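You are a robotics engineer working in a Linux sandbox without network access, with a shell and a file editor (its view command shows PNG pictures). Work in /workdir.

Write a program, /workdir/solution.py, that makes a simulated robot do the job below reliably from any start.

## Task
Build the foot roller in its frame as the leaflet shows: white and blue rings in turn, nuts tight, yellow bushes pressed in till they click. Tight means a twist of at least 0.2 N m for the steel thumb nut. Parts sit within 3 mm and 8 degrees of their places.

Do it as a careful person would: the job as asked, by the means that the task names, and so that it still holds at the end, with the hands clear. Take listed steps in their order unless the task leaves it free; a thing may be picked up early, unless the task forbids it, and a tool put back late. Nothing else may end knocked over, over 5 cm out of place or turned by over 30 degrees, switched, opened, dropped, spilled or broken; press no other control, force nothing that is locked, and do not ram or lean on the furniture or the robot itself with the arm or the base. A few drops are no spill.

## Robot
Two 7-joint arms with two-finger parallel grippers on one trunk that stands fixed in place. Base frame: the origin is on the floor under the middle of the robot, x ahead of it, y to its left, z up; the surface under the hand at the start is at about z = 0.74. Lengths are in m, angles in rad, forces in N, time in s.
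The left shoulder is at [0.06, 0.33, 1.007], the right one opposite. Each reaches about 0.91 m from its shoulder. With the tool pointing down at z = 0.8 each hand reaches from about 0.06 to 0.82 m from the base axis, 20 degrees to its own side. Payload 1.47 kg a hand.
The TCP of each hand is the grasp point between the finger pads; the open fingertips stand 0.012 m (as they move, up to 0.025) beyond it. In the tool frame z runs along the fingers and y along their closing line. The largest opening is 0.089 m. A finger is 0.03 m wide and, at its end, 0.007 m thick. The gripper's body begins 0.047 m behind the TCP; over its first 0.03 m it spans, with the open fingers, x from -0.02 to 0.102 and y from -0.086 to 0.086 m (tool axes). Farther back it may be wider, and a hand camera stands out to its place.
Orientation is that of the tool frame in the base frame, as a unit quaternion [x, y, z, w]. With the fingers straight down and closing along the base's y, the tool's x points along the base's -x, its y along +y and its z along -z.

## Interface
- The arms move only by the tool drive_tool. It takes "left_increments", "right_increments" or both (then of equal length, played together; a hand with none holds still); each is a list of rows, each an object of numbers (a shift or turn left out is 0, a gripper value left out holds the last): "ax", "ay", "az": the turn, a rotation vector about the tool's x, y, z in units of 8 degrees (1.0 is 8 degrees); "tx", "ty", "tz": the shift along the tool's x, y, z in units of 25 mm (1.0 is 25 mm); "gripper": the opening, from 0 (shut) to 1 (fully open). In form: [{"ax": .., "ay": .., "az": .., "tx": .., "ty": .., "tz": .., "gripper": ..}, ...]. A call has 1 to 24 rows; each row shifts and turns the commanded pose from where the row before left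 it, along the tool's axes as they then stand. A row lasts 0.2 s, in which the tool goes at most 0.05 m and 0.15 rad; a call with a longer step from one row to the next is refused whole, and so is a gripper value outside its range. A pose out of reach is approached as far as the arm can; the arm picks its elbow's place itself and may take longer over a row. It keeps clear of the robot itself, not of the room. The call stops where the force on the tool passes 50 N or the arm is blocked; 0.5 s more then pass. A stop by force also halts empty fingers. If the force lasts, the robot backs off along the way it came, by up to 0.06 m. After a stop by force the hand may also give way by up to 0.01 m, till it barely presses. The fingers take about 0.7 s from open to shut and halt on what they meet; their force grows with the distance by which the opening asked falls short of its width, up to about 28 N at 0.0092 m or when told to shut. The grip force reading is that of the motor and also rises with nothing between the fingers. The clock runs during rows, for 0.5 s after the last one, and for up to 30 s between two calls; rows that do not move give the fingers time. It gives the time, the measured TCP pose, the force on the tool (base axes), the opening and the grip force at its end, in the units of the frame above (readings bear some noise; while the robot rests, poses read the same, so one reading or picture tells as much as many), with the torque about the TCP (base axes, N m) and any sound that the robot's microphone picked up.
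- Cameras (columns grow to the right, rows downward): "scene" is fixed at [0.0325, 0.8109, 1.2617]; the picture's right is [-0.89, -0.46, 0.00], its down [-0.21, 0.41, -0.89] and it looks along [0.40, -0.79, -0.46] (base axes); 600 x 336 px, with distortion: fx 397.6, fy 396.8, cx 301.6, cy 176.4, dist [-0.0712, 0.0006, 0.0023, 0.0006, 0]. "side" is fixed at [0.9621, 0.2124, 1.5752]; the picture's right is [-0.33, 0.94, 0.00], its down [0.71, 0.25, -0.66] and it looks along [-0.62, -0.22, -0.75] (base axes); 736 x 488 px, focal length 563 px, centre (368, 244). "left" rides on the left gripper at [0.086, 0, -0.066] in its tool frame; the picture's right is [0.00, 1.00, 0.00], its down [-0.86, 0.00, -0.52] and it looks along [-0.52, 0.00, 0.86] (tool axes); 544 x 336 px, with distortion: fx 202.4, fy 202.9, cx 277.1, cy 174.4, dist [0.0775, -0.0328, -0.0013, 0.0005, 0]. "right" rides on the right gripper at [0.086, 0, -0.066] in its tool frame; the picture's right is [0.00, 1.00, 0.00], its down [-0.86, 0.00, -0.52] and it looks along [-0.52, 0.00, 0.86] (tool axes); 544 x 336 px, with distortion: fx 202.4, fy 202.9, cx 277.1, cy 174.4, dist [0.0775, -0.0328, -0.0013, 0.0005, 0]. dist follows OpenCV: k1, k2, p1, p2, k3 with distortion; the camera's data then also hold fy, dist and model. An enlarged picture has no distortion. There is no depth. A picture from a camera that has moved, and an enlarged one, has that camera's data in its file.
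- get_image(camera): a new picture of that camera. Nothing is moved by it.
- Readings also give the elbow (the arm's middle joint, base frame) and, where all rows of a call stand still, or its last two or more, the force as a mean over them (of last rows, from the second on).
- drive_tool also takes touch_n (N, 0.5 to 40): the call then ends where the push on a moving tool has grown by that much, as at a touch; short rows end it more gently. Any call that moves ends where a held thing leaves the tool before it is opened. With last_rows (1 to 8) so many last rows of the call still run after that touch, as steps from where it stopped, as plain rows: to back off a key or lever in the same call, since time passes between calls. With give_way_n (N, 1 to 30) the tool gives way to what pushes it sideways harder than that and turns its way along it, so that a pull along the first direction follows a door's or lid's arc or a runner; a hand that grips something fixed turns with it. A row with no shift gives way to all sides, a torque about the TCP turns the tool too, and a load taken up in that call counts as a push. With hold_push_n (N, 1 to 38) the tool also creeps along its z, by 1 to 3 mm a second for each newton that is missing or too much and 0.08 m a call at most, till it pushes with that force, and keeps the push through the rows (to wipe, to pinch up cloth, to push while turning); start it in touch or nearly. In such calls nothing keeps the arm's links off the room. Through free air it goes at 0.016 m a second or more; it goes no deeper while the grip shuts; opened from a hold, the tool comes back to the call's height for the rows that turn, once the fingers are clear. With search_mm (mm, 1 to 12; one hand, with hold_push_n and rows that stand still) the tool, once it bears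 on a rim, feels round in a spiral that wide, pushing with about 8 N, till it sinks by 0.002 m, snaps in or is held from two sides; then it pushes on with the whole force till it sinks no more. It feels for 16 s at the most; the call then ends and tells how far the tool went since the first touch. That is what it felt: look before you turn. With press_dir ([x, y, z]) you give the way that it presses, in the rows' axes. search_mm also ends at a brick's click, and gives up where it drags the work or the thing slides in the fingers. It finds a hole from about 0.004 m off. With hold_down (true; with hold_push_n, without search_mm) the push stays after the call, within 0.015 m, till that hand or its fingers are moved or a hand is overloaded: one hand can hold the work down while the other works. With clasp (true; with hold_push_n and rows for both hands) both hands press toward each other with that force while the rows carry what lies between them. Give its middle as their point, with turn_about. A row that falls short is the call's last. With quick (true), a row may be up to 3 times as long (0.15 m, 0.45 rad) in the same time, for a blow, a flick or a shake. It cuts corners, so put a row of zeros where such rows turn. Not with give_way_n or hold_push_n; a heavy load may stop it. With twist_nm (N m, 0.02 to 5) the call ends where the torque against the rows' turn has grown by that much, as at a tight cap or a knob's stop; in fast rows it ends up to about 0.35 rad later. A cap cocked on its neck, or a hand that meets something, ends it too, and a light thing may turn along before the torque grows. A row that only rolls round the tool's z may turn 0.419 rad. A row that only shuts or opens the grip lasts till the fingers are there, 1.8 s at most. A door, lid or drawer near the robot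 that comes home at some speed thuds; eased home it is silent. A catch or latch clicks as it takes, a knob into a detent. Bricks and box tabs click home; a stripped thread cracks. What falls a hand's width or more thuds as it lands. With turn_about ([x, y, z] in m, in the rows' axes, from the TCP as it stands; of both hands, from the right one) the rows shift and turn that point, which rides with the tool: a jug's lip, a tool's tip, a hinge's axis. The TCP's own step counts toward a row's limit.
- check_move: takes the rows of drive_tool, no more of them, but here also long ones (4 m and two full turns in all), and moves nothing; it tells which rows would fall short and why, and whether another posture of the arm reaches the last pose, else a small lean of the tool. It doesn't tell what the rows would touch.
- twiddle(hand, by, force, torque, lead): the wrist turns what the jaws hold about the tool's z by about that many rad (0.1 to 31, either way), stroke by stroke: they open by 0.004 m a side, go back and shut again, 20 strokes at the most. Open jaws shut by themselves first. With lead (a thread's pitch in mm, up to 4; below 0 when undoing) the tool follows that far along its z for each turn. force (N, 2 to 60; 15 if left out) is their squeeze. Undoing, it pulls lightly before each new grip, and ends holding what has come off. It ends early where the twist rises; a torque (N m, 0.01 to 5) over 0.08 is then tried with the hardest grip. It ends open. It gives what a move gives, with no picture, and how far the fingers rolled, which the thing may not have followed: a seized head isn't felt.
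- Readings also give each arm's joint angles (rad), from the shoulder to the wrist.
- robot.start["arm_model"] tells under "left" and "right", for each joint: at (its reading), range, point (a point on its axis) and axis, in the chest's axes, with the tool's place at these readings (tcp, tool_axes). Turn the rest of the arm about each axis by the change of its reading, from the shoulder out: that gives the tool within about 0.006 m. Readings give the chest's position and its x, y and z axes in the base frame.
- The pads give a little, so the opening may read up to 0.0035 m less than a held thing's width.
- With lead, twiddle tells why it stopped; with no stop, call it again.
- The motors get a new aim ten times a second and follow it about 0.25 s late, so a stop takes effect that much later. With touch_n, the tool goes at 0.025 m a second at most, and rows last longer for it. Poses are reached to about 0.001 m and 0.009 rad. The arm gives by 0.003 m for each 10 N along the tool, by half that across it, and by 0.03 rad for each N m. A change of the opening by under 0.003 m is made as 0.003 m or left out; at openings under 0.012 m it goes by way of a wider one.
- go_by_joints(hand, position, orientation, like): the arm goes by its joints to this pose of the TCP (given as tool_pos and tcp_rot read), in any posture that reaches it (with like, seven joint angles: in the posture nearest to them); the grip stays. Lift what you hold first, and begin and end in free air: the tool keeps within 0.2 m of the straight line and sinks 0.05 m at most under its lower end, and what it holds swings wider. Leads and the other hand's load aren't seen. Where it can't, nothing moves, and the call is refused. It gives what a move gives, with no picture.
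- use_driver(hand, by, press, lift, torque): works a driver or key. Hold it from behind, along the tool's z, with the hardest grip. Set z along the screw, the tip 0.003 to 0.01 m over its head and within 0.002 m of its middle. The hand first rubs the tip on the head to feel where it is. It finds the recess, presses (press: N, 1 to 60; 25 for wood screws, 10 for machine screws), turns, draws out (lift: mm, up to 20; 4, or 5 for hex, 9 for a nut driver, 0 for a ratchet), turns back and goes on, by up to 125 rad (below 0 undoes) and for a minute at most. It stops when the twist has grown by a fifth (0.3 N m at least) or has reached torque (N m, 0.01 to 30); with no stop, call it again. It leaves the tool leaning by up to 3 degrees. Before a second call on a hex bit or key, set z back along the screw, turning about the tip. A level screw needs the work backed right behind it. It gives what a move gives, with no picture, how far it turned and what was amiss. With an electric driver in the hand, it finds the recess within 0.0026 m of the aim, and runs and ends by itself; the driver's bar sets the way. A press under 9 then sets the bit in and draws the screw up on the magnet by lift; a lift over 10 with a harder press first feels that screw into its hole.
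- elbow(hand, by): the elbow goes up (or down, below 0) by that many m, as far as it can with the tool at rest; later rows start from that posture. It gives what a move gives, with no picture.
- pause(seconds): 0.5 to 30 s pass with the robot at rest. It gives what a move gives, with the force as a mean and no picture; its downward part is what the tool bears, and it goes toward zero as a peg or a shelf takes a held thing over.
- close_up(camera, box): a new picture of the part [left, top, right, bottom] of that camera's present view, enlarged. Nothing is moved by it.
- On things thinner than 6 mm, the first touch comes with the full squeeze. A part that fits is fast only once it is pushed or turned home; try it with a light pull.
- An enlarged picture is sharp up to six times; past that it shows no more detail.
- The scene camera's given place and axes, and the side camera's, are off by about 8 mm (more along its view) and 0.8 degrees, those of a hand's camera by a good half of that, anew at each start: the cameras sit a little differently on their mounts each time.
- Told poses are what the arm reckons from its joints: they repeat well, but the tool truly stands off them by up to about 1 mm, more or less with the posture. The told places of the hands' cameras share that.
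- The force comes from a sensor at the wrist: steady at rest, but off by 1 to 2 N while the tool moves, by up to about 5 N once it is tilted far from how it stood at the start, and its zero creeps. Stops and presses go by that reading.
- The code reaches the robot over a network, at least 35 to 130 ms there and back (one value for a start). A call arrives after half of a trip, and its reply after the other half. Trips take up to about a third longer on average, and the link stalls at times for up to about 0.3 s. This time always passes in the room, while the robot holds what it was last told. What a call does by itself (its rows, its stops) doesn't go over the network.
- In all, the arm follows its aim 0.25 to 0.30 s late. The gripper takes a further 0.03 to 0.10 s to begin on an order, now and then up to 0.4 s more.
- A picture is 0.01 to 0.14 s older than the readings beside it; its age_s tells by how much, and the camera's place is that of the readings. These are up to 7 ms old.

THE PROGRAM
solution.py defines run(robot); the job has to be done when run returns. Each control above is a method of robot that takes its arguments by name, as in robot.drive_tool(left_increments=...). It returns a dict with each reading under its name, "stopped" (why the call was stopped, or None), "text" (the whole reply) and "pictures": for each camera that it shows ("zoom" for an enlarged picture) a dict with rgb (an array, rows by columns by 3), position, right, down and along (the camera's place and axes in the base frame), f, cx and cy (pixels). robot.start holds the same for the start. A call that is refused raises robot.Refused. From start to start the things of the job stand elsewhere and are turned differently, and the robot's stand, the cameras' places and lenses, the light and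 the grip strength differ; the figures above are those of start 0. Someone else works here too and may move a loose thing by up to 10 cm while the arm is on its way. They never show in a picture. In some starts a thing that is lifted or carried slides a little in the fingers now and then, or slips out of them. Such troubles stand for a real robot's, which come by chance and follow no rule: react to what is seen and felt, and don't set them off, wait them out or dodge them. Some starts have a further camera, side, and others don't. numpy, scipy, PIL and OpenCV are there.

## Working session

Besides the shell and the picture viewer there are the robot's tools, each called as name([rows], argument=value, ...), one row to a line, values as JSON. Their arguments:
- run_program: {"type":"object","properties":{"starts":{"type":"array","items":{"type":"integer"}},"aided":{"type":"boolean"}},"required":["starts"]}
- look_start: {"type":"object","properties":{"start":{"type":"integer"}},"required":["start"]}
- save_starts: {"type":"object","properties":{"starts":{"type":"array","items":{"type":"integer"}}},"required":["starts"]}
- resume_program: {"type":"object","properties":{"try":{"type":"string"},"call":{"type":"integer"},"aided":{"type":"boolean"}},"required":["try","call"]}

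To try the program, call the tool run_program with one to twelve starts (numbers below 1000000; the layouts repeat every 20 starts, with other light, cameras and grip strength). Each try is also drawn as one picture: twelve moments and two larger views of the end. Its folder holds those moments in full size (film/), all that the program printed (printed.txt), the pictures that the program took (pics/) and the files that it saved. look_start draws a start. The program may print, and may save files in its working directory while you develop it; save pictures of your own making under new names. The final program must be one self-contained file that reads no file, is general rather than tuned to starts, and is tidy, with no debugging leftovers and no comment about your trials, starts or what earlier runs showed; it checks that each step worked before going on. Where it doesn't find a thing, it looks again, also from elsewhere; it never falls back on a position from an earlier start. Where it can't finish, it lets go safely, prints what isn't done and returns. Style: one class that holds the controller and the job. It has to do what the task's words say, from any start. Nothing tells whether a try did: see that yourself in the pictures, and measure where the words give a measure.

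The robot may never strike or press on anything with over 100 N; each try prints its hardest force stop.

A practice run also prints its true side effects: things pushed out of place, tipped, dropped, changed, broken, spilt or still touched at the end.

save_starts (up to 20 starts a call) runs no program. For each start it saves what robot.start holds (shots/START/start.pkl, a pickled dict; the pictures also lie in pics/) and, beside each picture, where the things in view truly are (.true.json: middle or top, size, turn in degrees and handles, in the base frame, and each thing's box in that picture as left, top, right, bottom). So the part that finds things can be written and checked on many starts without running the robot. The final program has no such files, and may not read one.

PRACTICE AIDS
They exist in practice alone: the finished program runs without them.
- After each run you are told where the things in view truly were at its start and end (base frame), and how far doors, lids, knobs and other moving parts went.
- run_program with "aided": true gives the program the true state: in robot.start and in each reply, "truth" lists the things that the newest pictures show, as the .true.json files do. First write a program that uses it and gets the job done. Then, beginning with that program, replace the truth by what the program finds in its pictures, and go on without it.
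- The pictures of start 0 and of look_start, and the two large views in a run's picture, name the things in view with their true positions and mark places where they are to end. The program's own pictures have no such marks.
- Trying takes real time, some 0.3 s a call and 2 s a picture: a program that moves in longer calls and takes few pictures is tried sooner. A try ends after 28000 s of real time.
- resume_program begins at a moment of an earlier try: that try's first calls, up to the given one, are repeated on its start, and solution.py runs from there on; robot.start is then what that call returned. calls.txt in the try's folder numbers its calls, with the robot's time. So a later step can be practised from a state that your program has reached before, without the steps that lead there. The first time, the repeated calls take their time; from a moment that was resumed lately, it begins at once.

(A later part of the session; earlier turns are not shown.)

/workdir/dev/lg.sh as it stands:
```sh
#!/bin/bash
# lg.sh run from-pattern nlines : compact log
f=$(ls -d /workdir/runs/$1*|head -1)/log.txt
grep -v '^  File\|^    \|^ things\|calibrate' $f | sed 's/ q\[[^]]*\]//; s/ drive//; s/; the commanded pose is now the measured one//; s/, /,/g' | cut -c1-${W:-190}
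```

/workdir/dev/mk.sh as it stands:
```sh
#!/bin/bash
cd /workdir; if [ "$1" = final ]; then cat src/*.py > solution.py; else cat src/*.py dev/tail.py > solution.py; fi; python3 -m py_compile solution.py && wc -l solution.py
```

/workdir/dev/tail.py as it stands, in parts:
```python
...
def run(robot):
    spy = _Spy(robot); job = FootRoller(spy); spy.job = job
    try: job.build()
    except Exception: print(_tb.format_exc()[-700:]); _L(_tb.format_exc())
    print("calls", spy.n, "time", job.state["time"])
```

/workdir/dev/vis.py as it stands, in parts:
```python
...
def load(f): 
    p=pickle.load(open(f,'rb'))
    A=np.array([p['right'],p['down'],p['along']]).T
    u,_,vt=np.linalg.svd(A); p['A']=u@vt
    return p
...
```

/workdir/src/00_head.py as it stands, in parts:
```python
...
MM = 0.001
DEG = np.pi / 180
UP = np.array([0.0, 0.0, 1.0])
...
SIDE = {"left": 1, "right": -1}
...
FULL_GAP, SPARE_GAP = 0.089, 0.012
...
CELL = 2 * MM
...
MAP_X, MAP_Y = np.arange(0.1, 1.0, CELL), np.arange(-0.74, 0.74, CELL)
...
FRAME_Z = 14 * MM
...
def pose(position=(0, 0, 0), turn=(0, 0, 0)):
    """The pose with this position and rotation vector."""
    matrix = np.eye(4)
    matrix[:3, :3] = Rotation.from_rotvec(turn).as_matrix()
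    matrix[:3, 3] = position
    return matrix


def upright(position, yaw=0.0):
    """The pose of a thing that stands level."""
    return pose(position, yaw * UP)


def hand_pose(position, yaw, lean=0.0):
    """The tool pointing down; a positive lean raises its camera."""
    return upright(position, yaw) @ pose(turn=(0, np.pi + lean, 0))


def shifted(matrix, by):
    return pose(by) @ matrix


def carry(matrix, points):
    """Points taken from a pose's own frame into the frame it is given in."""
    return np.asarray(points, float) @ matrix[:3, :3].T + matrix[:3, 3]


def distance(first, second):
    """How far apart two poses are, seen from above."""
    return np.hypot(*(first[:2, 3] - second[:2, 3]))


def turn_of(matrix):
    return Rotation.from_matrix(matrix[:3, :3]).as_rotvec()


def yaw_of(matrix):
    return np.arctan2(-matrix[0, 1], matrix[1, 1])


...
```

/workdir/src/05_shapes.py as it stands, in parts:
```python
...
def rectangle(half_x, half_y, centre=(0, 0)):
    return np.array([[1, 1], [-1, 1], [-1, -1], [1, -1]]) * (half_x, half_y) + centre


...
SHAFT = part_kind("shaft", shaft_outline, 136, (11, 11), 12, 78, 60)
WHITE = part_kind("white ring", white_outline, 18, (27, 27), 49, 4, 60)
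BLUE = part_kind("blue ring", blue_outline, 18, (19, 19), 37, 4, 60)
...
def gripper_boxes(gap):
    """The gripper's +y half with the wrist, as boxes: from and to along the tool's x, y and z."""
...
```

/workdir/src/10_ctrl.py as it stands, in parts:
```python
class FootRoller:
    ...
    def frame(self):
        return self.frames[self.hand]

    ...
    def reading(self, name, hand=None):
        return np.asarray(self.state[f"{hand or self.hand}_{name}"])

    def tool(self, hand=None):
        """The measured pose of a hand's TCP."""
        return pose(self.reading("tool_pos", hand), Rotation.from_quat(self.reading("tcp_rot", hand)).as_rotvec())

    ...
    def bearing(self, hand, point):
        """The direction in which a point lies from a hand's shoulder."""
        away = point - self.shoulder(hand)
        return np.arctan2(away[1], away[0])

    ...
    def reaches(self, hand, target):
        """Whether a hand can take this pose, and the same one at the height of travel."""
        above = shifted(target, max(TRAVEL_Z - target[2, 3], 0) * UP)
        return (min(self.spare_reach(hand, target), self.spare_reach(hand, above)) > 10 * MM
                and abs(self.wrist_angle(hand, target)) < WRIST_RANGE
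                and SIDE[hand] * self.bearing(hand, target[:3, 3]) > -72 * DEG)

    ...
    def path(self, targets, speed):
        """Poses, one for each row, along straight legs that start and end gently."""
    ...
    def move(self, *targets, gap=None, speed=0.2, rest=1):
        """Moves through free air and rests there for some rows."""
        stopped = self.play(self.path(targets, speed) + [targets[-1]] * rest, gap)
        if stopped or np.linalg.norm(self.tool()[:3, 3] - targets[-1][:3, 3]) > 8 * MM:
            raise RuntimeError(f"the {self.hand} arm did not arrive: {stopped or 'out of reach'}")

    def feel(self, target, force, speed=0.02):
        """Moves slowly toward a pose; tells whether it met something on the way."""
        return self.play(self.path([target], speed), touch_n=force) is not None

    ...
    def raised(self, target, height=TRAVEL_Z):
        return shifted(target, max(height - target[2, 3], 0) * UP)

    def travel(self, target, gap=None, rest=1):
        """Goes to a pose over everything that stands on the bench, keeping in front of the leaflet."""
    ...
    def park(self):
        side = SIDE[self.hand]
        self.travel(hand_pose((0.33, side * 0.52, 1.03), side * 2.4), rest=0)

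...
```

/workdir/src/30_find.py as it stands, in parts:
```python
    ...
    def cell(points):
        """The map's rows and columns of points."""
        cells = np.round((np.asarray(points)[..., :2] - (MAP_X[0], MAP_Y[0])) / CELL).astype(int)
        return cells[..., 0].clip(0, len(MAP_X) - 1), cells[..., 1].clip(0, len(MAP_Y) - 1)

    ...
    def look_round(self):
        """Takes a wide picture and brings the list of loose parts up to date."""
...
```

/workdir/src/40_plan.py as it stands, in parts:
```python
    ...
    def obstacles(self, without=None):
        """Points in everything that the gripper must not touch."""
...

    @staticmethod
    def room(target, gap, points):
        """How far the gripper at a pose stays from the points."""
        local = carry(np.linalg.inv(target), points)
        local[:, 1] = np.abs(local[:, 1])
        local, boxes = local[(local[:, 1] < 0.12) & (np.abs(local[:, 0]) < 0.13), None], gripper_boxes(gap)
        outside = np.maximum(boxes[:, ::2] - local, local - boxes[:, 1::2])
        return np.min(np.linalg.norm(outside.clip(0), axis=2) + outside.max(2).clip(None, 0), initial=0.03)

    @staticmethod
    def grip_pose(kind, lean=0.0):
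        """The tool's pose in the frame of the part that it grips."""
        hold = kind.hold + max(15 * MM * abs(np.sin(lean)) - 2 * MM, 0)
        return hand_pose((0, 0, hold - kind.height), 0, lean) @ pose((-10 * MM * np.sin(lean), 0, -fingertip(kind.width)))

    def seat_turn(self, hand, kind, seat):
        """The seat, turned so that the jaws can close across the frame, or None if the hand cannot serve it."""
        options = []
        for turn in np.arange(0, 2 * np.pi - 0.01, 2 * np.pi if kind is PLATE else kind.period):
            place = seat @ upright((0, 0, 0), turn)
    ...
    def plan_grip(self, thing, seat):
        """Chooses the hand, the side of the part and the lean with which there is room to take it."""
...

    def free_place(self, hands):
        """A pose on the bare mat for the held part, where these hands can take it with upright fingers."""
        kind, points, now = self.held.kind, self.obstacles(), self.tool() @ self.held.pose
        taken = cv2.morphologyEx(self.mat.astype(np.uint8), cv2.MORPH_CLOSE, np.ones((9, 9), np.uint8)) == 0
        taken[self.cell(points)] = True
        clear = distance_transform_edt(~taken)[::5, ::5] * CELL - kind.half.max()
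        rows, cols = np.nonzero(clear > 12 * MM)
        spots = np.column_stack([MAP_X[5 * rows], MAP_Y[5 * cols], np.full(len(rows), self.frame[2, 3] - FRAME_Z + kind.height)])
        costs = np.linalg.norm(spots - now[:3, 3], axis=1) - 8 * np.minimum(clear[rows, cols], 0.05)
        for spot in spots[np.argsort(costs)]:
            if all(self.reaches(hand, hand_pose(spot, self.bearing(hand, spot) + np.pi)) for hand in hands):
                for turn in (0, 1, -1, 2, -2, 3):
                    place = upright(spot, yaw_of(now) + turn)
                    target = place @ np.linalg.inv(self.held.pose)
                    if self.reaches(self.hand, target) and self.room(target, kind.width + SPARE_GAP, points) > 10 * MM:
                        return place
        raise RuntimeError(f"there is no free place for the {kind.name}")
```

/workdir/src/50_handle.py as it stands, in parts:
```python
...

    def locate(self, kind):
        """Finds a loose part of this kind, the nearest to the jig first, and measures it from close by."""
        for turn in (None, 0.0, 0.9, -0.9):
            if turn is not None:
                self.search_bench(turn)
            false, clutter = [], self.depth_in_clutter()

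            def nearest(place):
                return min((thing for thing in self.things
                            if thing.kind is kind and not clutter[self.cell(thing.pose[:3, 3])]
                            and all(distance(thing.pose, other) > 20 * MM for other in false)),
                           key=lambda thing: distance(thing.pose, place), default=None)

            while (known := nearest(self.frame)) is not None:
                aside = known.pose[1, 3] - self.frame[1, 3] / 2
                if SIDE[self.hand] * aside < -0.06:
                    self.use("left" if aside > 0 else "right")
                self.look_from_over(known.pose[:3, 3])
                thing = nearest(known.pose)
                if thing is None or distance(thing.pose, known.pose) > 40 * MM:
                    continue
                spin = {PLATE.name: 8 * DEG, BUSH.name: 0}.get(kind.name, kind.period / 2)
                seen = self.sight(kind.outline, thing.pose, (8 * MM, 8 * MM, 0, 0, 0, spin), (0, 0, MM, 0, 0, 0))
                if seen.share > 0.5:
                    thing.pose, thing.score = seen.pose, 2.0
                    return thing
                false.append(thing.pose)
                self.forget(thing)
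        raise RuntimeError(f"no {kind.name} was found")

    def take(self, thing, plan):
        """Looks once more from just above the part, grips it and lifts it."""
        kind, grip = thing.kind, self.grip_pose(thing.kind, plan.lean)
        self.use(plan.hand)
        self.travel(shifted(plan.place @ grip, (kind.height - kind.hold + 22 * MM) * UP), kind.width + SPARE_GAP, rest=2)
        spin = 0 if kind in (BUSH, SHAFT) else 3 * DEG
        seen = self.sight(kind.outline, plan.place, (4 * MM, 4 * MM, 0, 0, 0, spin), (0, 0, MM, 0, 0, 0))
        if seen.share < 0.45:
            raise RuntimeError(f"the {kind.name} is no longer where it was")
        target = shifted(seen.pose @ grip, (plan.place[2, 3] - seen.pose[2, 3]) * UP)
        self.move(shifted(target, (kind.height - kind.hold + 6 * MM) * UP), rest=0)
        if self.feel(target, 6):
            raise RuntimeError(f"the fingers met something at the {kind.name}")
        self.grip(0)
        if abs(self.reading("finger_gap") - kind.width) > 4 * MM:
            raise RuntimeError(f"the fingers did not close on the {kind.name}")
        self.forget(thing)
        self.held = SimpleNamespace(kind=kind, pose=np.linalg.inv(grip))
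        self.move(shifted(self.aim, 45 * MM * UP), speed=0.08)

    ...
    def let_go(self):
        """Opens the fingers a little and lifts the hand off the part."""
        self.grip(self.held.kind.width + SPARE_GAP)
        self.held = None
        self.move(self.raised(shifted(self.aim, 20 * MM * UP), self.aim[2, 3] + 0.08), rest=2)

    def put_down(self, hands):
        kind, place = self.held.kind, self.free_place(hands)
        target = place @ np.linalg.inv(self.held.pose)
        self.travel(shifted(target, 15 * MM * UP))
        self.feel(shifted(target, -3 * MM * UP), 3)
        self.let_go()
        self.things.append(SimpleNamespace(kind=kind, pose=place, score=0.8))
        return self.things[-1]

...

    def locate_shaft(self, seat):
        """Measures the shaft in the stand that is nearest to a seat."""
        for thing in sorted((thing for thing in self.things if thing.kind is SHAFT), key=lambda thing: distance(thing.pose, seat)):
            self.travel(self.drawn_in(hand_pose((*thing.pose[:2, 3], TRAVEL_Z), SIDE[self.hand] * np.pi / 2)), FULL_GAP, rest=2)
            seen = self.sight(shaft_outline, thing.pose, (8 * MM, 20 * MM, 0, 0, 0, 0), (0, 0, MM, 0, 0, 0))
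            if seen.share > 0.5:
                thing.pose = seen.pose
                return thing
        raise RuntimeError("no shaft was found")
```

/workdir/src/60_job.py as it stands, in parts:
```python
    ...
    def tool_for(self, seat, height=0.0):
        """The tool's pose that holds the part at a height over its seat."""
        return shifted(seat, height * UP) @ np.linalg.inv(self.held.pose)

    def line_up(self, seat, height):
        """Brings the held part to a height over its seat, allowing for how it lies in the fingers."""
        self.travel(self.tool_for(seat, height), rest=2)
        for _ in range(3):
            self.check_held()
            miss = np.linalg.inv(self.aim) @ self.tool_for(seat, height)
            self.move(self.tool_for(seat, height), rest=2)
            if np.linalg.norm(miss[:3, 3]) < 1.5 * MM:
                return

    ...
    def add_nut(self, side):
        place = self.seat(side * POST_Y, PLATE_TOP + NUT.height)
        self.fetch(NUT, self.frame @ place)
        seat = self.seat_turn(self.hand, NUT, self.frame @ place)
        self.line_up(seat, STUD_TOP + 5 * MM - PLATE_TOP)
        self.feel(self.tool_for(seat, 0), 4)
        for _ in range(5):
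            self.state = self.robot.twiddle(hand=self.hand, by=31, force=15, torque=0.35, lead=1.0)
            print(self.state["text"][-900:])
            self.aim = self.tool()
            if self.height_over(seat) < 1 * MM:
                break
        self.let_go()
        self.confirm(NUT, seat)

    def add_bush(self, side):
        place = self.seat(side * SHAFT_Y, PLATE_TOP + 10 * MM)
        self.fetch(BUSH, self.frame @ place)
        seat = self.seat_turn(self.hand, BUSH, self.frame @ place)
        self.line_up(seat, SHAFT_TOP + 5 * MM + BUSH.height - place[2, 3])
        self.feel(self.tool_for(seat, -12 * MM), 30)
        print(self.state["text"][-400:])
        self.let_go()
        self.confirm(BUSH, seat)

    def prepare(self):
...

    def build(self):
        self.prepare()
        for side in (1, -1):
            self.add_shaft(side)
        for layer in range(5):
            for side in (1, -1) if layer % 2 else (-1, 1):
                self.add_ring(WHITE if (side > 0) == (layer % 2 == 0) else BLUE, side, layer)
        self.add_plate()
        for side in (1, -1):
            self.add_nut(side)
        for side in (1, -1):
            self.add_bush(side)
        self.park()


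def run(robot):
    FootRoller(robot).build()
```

View /workdir/dev/t1.png

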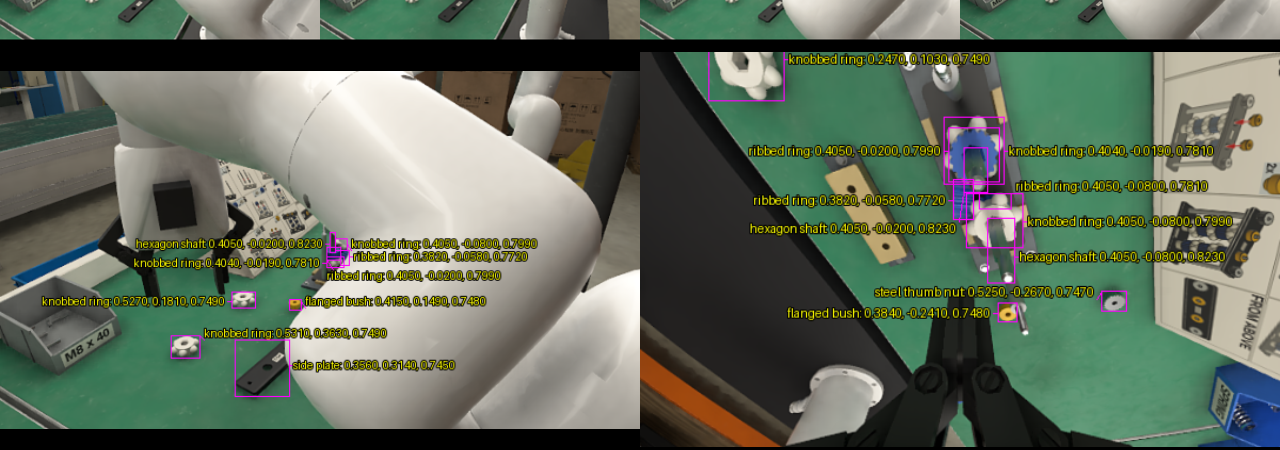

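```bash
cd /workdir; cat > dev/ed.py <<'E'
def sub(f,a,b):
    p='/workdir/src/'+f; s=open(p).read(); assert s.count(a)==1,(f,s.count(a),a); open(p,'w').write(s.replace(a,b))
def cut(f,start,end,new=''):
    p='/workdir/src/'+f; s=open(p).read(); i=s.index(start); j=s.index(end,i+1) if end else len(s); open(p,'w').write(s[:i]+new+s[j:])
E
python3 - <<'E'
import sys; sys.path.insert(0,'/workdir/dev')
from ed import *
cut('40_plan.py','    @staticmethod\n    def room(','    @staticmethod\n    def grip_pose','''    @staticmethod
    def room(target, gap, points, load=None):
        """How far the gripper at a pose, and a part that it carries, stay from the points."""
        local, boxes = carry(np.linalg.inv(target), points), gripper_boxes(gap)
        if load:
            corners = carry(load.pose, [(*xy, z) for xy in rectangle(*load.kind.half) for z in (0, -load.kind.height)])
            boxes = np.vstack([boxes, np.column_stack([corners.min(0), corners.max(0)]).ravel()])
        local[:, 1] = np.abs(local[:, 1])
        local = local[(local[:, 1] < 0.12) & (np.abs(local[:, 0]) < 0.13), None]
        outside = np.maximum(boxes[:, ::2] - local, local - boxes[:, 1::2])
        return np.min(np.linalg.norm(outside.clip(0), axis=2) + outside.max(2).clip(None, 0), initial=0.03)

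    def way_is_free(self, target, points):
        """Whether the hand can carry its part straight to a pose."""
        rooms = (self.room(place, self.held.kind.width, points, self.held) for place in [self.aim] + self.path([target], 0.15))
        least = min(next(rooms) - MM, 10 * MM)
        return self.reaches(self.hand, target) and all(room > least for room in rooms)

''')
cut('40_plan.py','    def free_place(',None,'''    def bare_spots(self, points):
        """Spots on the bare mat where the held part could lie, and the room that it would have there."""
        kind = self.held.kind
        taken = cv2.morphologyEx(self.mat.astype(np.uint8), cv2.MORPH_CLOSE, np.ones((9, 9), np.uint8)) == 0
        taken[self.cell(points)] = True
        clear = distance_transform_edt(~taken)[::8, ::8] * CELL - kind.half.mean()
        rows, cols = np.nonzero(clear > 10 * MM)
        heights = np.full(len(rows), self.frame[2, 3] - FRAME_Z + kind.height)
        return np.column_stack([MAP_X[8 * rows], MAP_Y[8 * cols], heights]), clear[rows, cols]

    def free_place(self, hand):
        """A pose on the bare mat for the held part, from which a hand can take it with upright fingers."""
        kind, points, now = self.held.kind, self.obstacles(), self.tool() @ self.held.pose
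        spots, clear = self.bare_spots(points)
        for spot in spots[np.argsort(np.linalg.norm(spots - now[:3, 3], axis=1) - 8 * np.minimum(clear, 0.05))]:
            if self.reaches(hand, hand_pose(spot, self.bearing(hand, spot) + np.pi)):
                for turn in (0, 1, -1, 2, -2, 3):
                    place = upright(spot, yaw_of(now) + turn)
                    target = place @ np.linalg.inv(self.held.pose)
                    if (self.reaches(self.hand, target)
                            and self.room(shifted(target, 5 * MM * UP), kind.width + SPARE_GAP, points, self.held) > 10 * MM):
                        return place
        raise RuntimeError(f"there is no free place for the {kind.name}")
''')
sub('50_handle.py','self.move(shifted(self.aim, 45 * MM * UP), speed=0.08)','self.move(shifted(self.aim, 35 * MM * UP), speed=0.08)')
cut('50_handle.py','    def put_down(','    def locate_shaft','''    def bring(self, target):
        """Carries the part low over the bench as near to a high pose as there is bare mat, then up and over."""
        points = self.obstacles()
        spots, clear = self.bare_spots(points)
        to_go = np.hypot(*(spots - target[:3, 3])[:, :2].T)
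        costs = to_go + 0.2 * np.linalg.norm(spots - self.aim[:3, 3], axis=1) - 1.5 * np.minimum(clear, 0.03)
        for spot in [spots[index] for index in np.argsort(costs) if to_go[index] < distance(self.aim, target)][:60]:
            low = shifted(target, np.array([*spot[:2], self.aim[2, 3]]) - target[:3, 3])
            if self.held.kind is not SHAFT and self.way_is_free(low, points):
                self.move(low, rest=0)
                break
        self.travel(target, rest=2)

    def put_down(self, hand):
        """Puts the part on the mat, where a hand can take it."""
        kind, place = self.held.kind, self.free_place(hand)
        target = place @ np.linalg.inv(self.held.pose)
        over = shifted(target, 35 * MM * UP)
        if self.way_is_free(over, self.obstacles()):
            self.move(over)
        else:
            self.travel(over)
        self.feel(shifted(target, -3 * MM * UP), 3)
        self.let_go()
        self.things.append(SimpleNamespace(kind=kind, pose=place, score=0.8))
        return place

    def fetch(self, kind, seat):
        """Gets a part into a hand that can bring it to its seat, by way of a free place if need be."""
        near = self.frame
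        for _ in range(3):
            thing = self.locate_shaft(seat) if kind is SHAFT else self.locate(kind, near)
            plan = self.plan_grip(thing, seat)
            self.take(thing, plan)
            if plan.direct:
                return
            near = self.put_down(max(SIDE, key=lambda hand: (self.seat_turn(hand, kind, seat) is not None, hand == self.hand)))
        raise RuntimeError(f"the {kind.name} could not be gripped upright")

''')
sub('50_handle.py','def locate(self, kind):','def locate(self, kind, near):')
sub('50_handle.py','nearest(self.frame))','nearest(near))')
sub('50_handle.py','the nearest to the jig first','the nearest to a pose first')
sub('60_job.py','        self.travel(self.tool_for(seat, height), rest=2)\n','        self.bring(self.tool_for(seat, height))\n')
sub('60_job.py','if np.linalg.norm(miss[:3, 3]) < 1.5 * MM:','if np.linalg.norm(miss[:3, 3]) < 4 * MM and np.linalg.norm(turn_of(miss)) < 2 * DEG:')
cut('60_job.py','    def build(self)','def run(','''    def recover(self):
        self.aim = self.tool()
        if self.held and self.reading("finger_gap") > 5 * MM:
            raise ValueError("still held")
        self.held = None
        self.move(self.raised(self.aim, 0.97))
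        self.travel(self.aim, gap=FULL_GAP)
        self.look_round()

    def attempt(self, step, *details):
        for _ in range(3):
            try:
                return step(*details)
            except RuntimeError as trouble:
                print(trouble)
                self.recover()
        raise ValueError("gave up")

    def build(self):
        self.prepare()
        for side in (1, -1):
            self.attempt(self.add_shaft, side)
        for layer in range(5):
            for side in (1, -1) if layer % 2 else (-1, 1):
                self.attempt(self.add_ring, WHITE if (side > 0) == (layer % 2 == 0) else BLUE, side, layer)
        self.attempt(self.add_plate)
        for side in (1, -1):
            self.attempt(self.add_nut, side)
        for side in (1, -1):
            self.attempt(self.add_bush, side)
        self.park()


''')
sub('60_job.py','            print(self.state["text"][-900:])\n','')
sub('60_job.py','        print(self.state["text"][-400:])\n','')
E
sed -i 's/print(_tb.format_exc()\[-700:\])/print(_tb.format_exc()[-200:])/' dev/tail.py; dev/mk.sh
```

```text
1097 solution.py
```

run_program(starts=[2,5])

```text
start 2: the program ran to its end; ended at 152 s after 77 calls; force stops 0; side effects: fr shaft1 is still touched; picture: runs/011_start2/film.png
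truly, at the start (base frame, m): hexagon shaft middle [0.325, 0.035, 0.815], turned -90.0 degrees; knobbed ring middle [0.529, 0.19, 0.749], turned -100.0 degrees; ribbed ring middle [0.34, -0.148, 0.749], turned 154.0 degrees; knobbed ring middle [0.459, 0.275, 0.749], turned 13.0 degrees; ribbed ring middle [0.545, 0.013, 0.749], turned -158.0 degrees; knobbed ring middle [0.613, 0.288, 0.749], turned -166.0 degrees; hexagon shaft middle [0.325, -0.035, 0.815], turned -90.0 degrees; ribbed ring middle [0.542, -0.062, 0.749], turned -83.0 degrees; knobbed ring middle [0.445, 0.162, 0.749], turned 61.0 degrees; ribbed ring middle [0.459, -0.167, 0.749], turned -46.0 degrees; knobbed ring middle [0.444, 0.504, 0.749], turned 3.0 degrees; ribbed ring middle [0.3, -0.356, 0.749], turned 24.0 degrees; side plate middle [0.308, 0.298, 0.745], turned 66.0 degrees; flanged bush middle [0.272, -0.288, 0.748], turned -103.0 degrees; steel thumb nut middle [0.377, -0.083, 0.747], turned 179.0 degrees; flanged bush middle [0.591, -0.293, 0.748], turned -41.0 degrees
truly, at the end (base frame, m): hexagon shaft middle [0.455, 0.03, 0.823], turned -90.0 degrees; knobbed ring middle [0.529, 0.19, 0.749], turned -100.0 degrees; ribbed ring middle [0.34, -0.148, 0.749], turned 154.0 degrees; knobbed ring middle [0.459, 0.275, 0.749], turned 13.0 degrees; ribbed ring middle [0.545, 0.013, 0.749], turned -158.0 degrees; knobbed ring middle [0.613, 0.288, 0.749], turned -166.0 degrees; hexagon shaft middle [0.455, -0.027, 0.823], turned -89.0 degrees; ribbed ring middle [0.542, -0.062, 0.749], turned -83.0 degrees; knobbed ring middle [0.445, 0.162, 0.749], turned 61.0 degrees; ribbed ring middle [0.459, -0.167, 0.749], turned -46.0 degrees; knobbed ring middle [0.444, 0.504, 0.749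], turned 3.0 degrees; ribbed ring middle [0.3, -0.356, 0.749], turned 24.0 degrees; side plate middle [0.308, 0.298, 0.745], turned 66.0 degrees; flanged bush middle [0.272, -0.288, 0.748], turned -103.0 degrees; steel thumb nut middle [0.377, -0.083, 0.747], turned 179.0 degrees; flanged bush middle [0.591, -0.293, 0.748], turned -41.0 degrees
the shaft did not go into its bush
  File "solution.py", line 1075, in g
    try: r = f(self, *a, **k)
             ~^^^^^^^^^^^^^^^
  File "solution.py", line 1018, in recover
    raise ValueError("still held")
ValueError: still held

calls 77 time 152.3

start 5: the program ran to its end; ended at 1196 s after 528 calls; force stops 0; side effects: none; picture: runs/011_start5/film.png
truly, at the start (base frame, m): hexagon shaft middle [0.325, 0.085, 0.815], turned -90.0 degrees; knobbed ring middle [0.545, 0.284, 0.749], turned -124.0 degrees; ribbed ring middle [0.413, -0.221, 0.749], turned -120.0 degrees; knobbed ring middle [0.538, 0.112, 0.749], turned 128.0 degrees; ribbed ring middle [0.559, -0.074, 0.749], turned 171.0 degrees; knobbed ring middle [0.581, 0.418, 0.749], turned 112.0 degrees; hexagon shaft middle [0.325, 0.015, 0.815], turned -90.0 degrees; ribbed ring middle [0.296, -0.212, 0.749], turned -142.0 degrees; knobbed ring middle [0.303, -0.094, 0.749], turned -120.0 degrees; ribbed ring middle [0.339, -0.348, 0.749], turned -162.0 degrees; knobbed ring middle [0.424, 0.22, 0.749], turned 120.0 degrees; ribbed ring middle [0.524, -0.453, 0.749], turned -23.0 degrees; side plate middle [0.338, 0.355, 0.745], turned -85.0 degrees; flanged bush middle [0.259, 0.045, 0.748], turned 113.0 degrees; steel thumb nut middle [0.423, -0.298, 0.747], turned -108.0 degrees; flanged bush middle [0.382, 0.104,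 0.748], turned -177.0 degrees
truly, at the end (base frame, m): hexagon shaft middle [0.455, 0.08, 0.823], turned -90.0 degrees; knobbed ring middle [0.455, 0.019, 0.835], turned 179.0 degrees; ribbed ring middle [0.455, 0.08, 0.799], turned -120.0 degrees; knobbed ring middle [0.455, 0.08, 0.781], turned 59.0 degrees; ribbed ring middle [0.455, 0.02, 0.781], turned 180.0 degrees; knobbed ring middle [0.455, 0.08, 0.853], turned 60.0 degrees; hexagon shaft middle [0.455, 0.02, 0.823], turned -90.0 degrees; ribbed ring middle [0.455, 0.02, 0.817], turned -120.0 degrees; knobbed ring middle [0.455, 0.08, 0.817], turned -120.0 degrees; ribbed ring middle [0.455, 0.079, 0.835], turned -121.0 degrees; knobbed ring middle [0.455, 0.02, 0.799], turned 180.0 degrees; ribbed ring middle [0.455, 0.019, 0.853], turned -1.0 degrees; side plate middle [0.455, 0.049, 0.869], turned 90.0 degrees; flanged bush middle [0.455, 0.079, 0.893], turned 124.0 degrees; steel thumb nut middle [0.455, 0.126, 0.883], turned 111.0 degrees; flanged bush middle [0.455, 0.079, 0.877], turned -130.0 degrees
the left arm did not arrive: out of reach
no yellow bush was found
no yellow bush was found
no yellow bush was found
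on.py", line 1044, in build
    self.attempt(self.add_bush, side)
    ~~~~~~~~~~~~^^^^^^^^^^^^^^^^^^^^^
  File "solution.py", line 1031, in attempt
    raise ValueError("gave up")
ValueError: gave up

calls 528 time 1196.3
```

```bash
cd /workdir; dev/lg.sh 011_start2 | tail -16;  W=420 dev/lg.sh 011_start5 | grep -A75 'ADD_PLATE' | grep -v '^  #.*r[0-9]*  p.* $'
```

```text
  #72 r t145 r13  p[455.4,-29.5,918.7] F[-0.2,0.0,-1.0] M[0.0,-0.02,0.0] g12.0 
 fit23 check_held shaft 0.85 d[4.0,0.0,1.1,0.0,2.0,0.0] at[455.5,-32.9,952.6]
  #74 r t147 r3  p[455.6,-26.4,917.9] F[-0.1,0.1,-1.0] M[-0.01,-0.02,0.0] g12.0 
 fit24 check_held shaft 0.83 d[0.8,0.0,0.4,-0.0,0.4,0.0] at[455.9,-29.7,952.4]
  #76 r t148 r3  p[455.6,-26.4,917.6] F[-0.3,0.1,-0.9] M[0.0,-0.04,0.0] g12.0 
  #77 r t152 r18 {'touch_n': 6} p[455.3,-25.1,860.8] F[-0.3,0.3,0.8] M[0.06,-0.03,0.0] g12.0 stopped in row 17 (right hand): the force on the tool changed by as much as was asked; the comman
TROUBLE add_shaft the shaft did not go into its bush
RECOVER [] call 77
Traceback (most recent call last):
RuntimeError: the shaft did not go into its bush

During handling of the above exception,another exception occurred:

Traceback (most recent call last):
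ValueError: still held

ADD_PLATE [] call 258
 fit69 locate plate 0.87 d[-0.9,2.0,-1.7,0.0,0.0,0.2] at[338.0,354.9,749.3]
 plan left yaw95 lean0 room30 direct True
 fit70 take plate 0.78 d[-0.1,-0.3,0.4,0.0,0.0,-0.0] at[338.3,354.8,749.6]
  #265 l t499 r6 {'touch_n': 6} p[338.7,355.1,763.8] F[0.0,0.1,-0.3] M[-0.01,0.01,0.0] g58.0 
 fit71 check_held plate 0.61 d[-0.8,0.4,1.4,0.1,0.3,0.2] at[338.9,354.2,785.8]
 fit72 check_held plate 0.69 d[0.9,0.1,-1.0,0.0,-0.4,-0.3] at[454.2,49.8,901.3]
  #274 l t517 r10 {'touch_n': 10} p[455.3,49.3,887.7] F[0.2,-0.3,2.9] M[0.05,0.03,0.02] g46.0 
 fit73 confirm plate 0.65 d[0.4,0.9,-0.4,0.0,0.0,0.0] at[455.5,49.7,873.2]
ADD_NUT [1] call 277
 fit74 locate nut 1.00 d[0.6,-0.6,0.0,0.0,0.0,-6.6] at[422.6,-298.6,755.0]
 plan right yaw-151 lean0 room30 direct True
 fit75 take nut 0.93 d[0.1,-0.0,-0.4,0.0,0.0,0.0] at[422.5,-298.7,754.6]
  #285 r t536 r7 {'touch_n': 6} p[423.0,-298.5,768.5] F[-0.6,0.2,0.1] M[-0.04,-0.09,0.0] g38.8 
 fit76 check_held nut 0.97 d[-0.9,-0.4,-0.2,0.8,-0.2,-0.1] at[455.3,126.3,911.7]
  #291 r t548 r8 {'touch_n': 4} p[455.4,125.3,909.5] F[-0.1,0.3,0.3] M[-0.02,-0.04,-0.01] g27.6 stopped in row 8 (right hand): the force on the tool changed by as much as was asked; the commanded pose now lies on the row's line,as far along as the tool got
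  #292 twidd r t610 r0 {'hand': 'right','by': 31,'force': 15,'torque': 0.35,'lead': 1.0} p[455.9,125.3,906.0] F[-0.3,0.3,-0.6] M[-0.04,-0.05,0.0] g40.8 fingers rolled: 18.675 | strokes: 7
  #293 twidd r t670 r0 {'hand': 'right','by': 31,'force': 15,'torque': 0.35,'lead': 1.0} p[454.8,125.6,903.8] F[-0.2,0.0,-0.6] M[0.0,-0.04,0.0] g41.2 fingers rolled: 16.232 | strokes: 6
 fit77 confirm nut 0.96 d[0.1,-0.1,-0.6,0.0,0.0,-3.6] at[454.1,125.7,889.7]
ADD_NUT [-1] call 296
 fit78 locate nut 1.00 d[-0.4,0.5,-0.2,0.0,0.0,-6.2] at[637.6,-271.5,754.8]
 plan right yaw-168 lean0 room25 direct True
 fit79 take nut 0.99 d[0.6,-0.1,-0.7,0.0,0.0,0.0] at[637.0,-271.6,754.1]
  #303 r t686 r7 {'touch_n': 6} p[636.8,-271.8,768.4] F[-0.1,0.2,-0.1] M[-0.02,-0.02,0.0] g39.2 
 fit80 check_held nut 0.98 d[-1.8,-0.5,-0.1,1.3,-0.0,0.1] at[453.6,-25.9,914.2]
  #310 r t699 r8 {'touch_n': 4} p[455.3,-27.6,909.1] F[0.1,0.6,0.3] M[-0.01,0.01,0.0] g27.2 stopped in row 7 (right hand): the force on the tool changed by as much as was asked; the commanded pose now lies on the row's line,as far along as the tool got
  #311 twidd r t762 r0 {'hand': 'right','by': 31,'force': 15,'torque': 0.35,'lead': 1.0} p[455.9,-26.2,906.2] F[0.3,0.1,-0.4] M[-0.01,0.03,0.0] g40.8 fingers rolled: 19.373 | strokes: 7
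  #312 twidd r t821 r0 {'hand': 'right','by': 31,'force': 15,'torque': 0.35,'lead': 1.0} p[455.0,-25.8,904.6] F[-0.3,0.6,-0.4] M[-0.08,-0.05,0.01] g41.2 fingers rolled: 15.708 | strokes: 6
 fit81 confirm nut 0.96 d[0.5,-0.1,-0.3,0.0,0.0,8.3] at[454.1,-26.7,890.0]
ADD_BUSH [1] call 315
 fit82 locate bush 0.88 d[-0.3,-5.0,-0.5,0.0,0.0,0.0] at[381.7,103.0,755.5]
 plan left yaw-0 lean-0.3 room13 direct False
 fit83 take bush 1.00 d[0.2,0.6,-0.7,0.0,0.0,0.0] at[381.8,103.6,754.8]
  #324 l t846 r6 {'touch_n': 6} p[372.2,103.6,771.8] F[-0.7,-0.2,-0.9] M[0.02,-0.14,0.02] g36.8 
PUT_DOWN ['left'] call 326
  #328 l t855 r12 {'touch_n': 3} p[350.6,179.0,771.5] F[-0.9,-0.8,-0.5] M[0.12,-0.11,0.02] g24.8 stopped in row 12 (left hand): the force on the tool changed by as much as was asked; the commanded pose now lies on the row's line,as far along as the tool got
```

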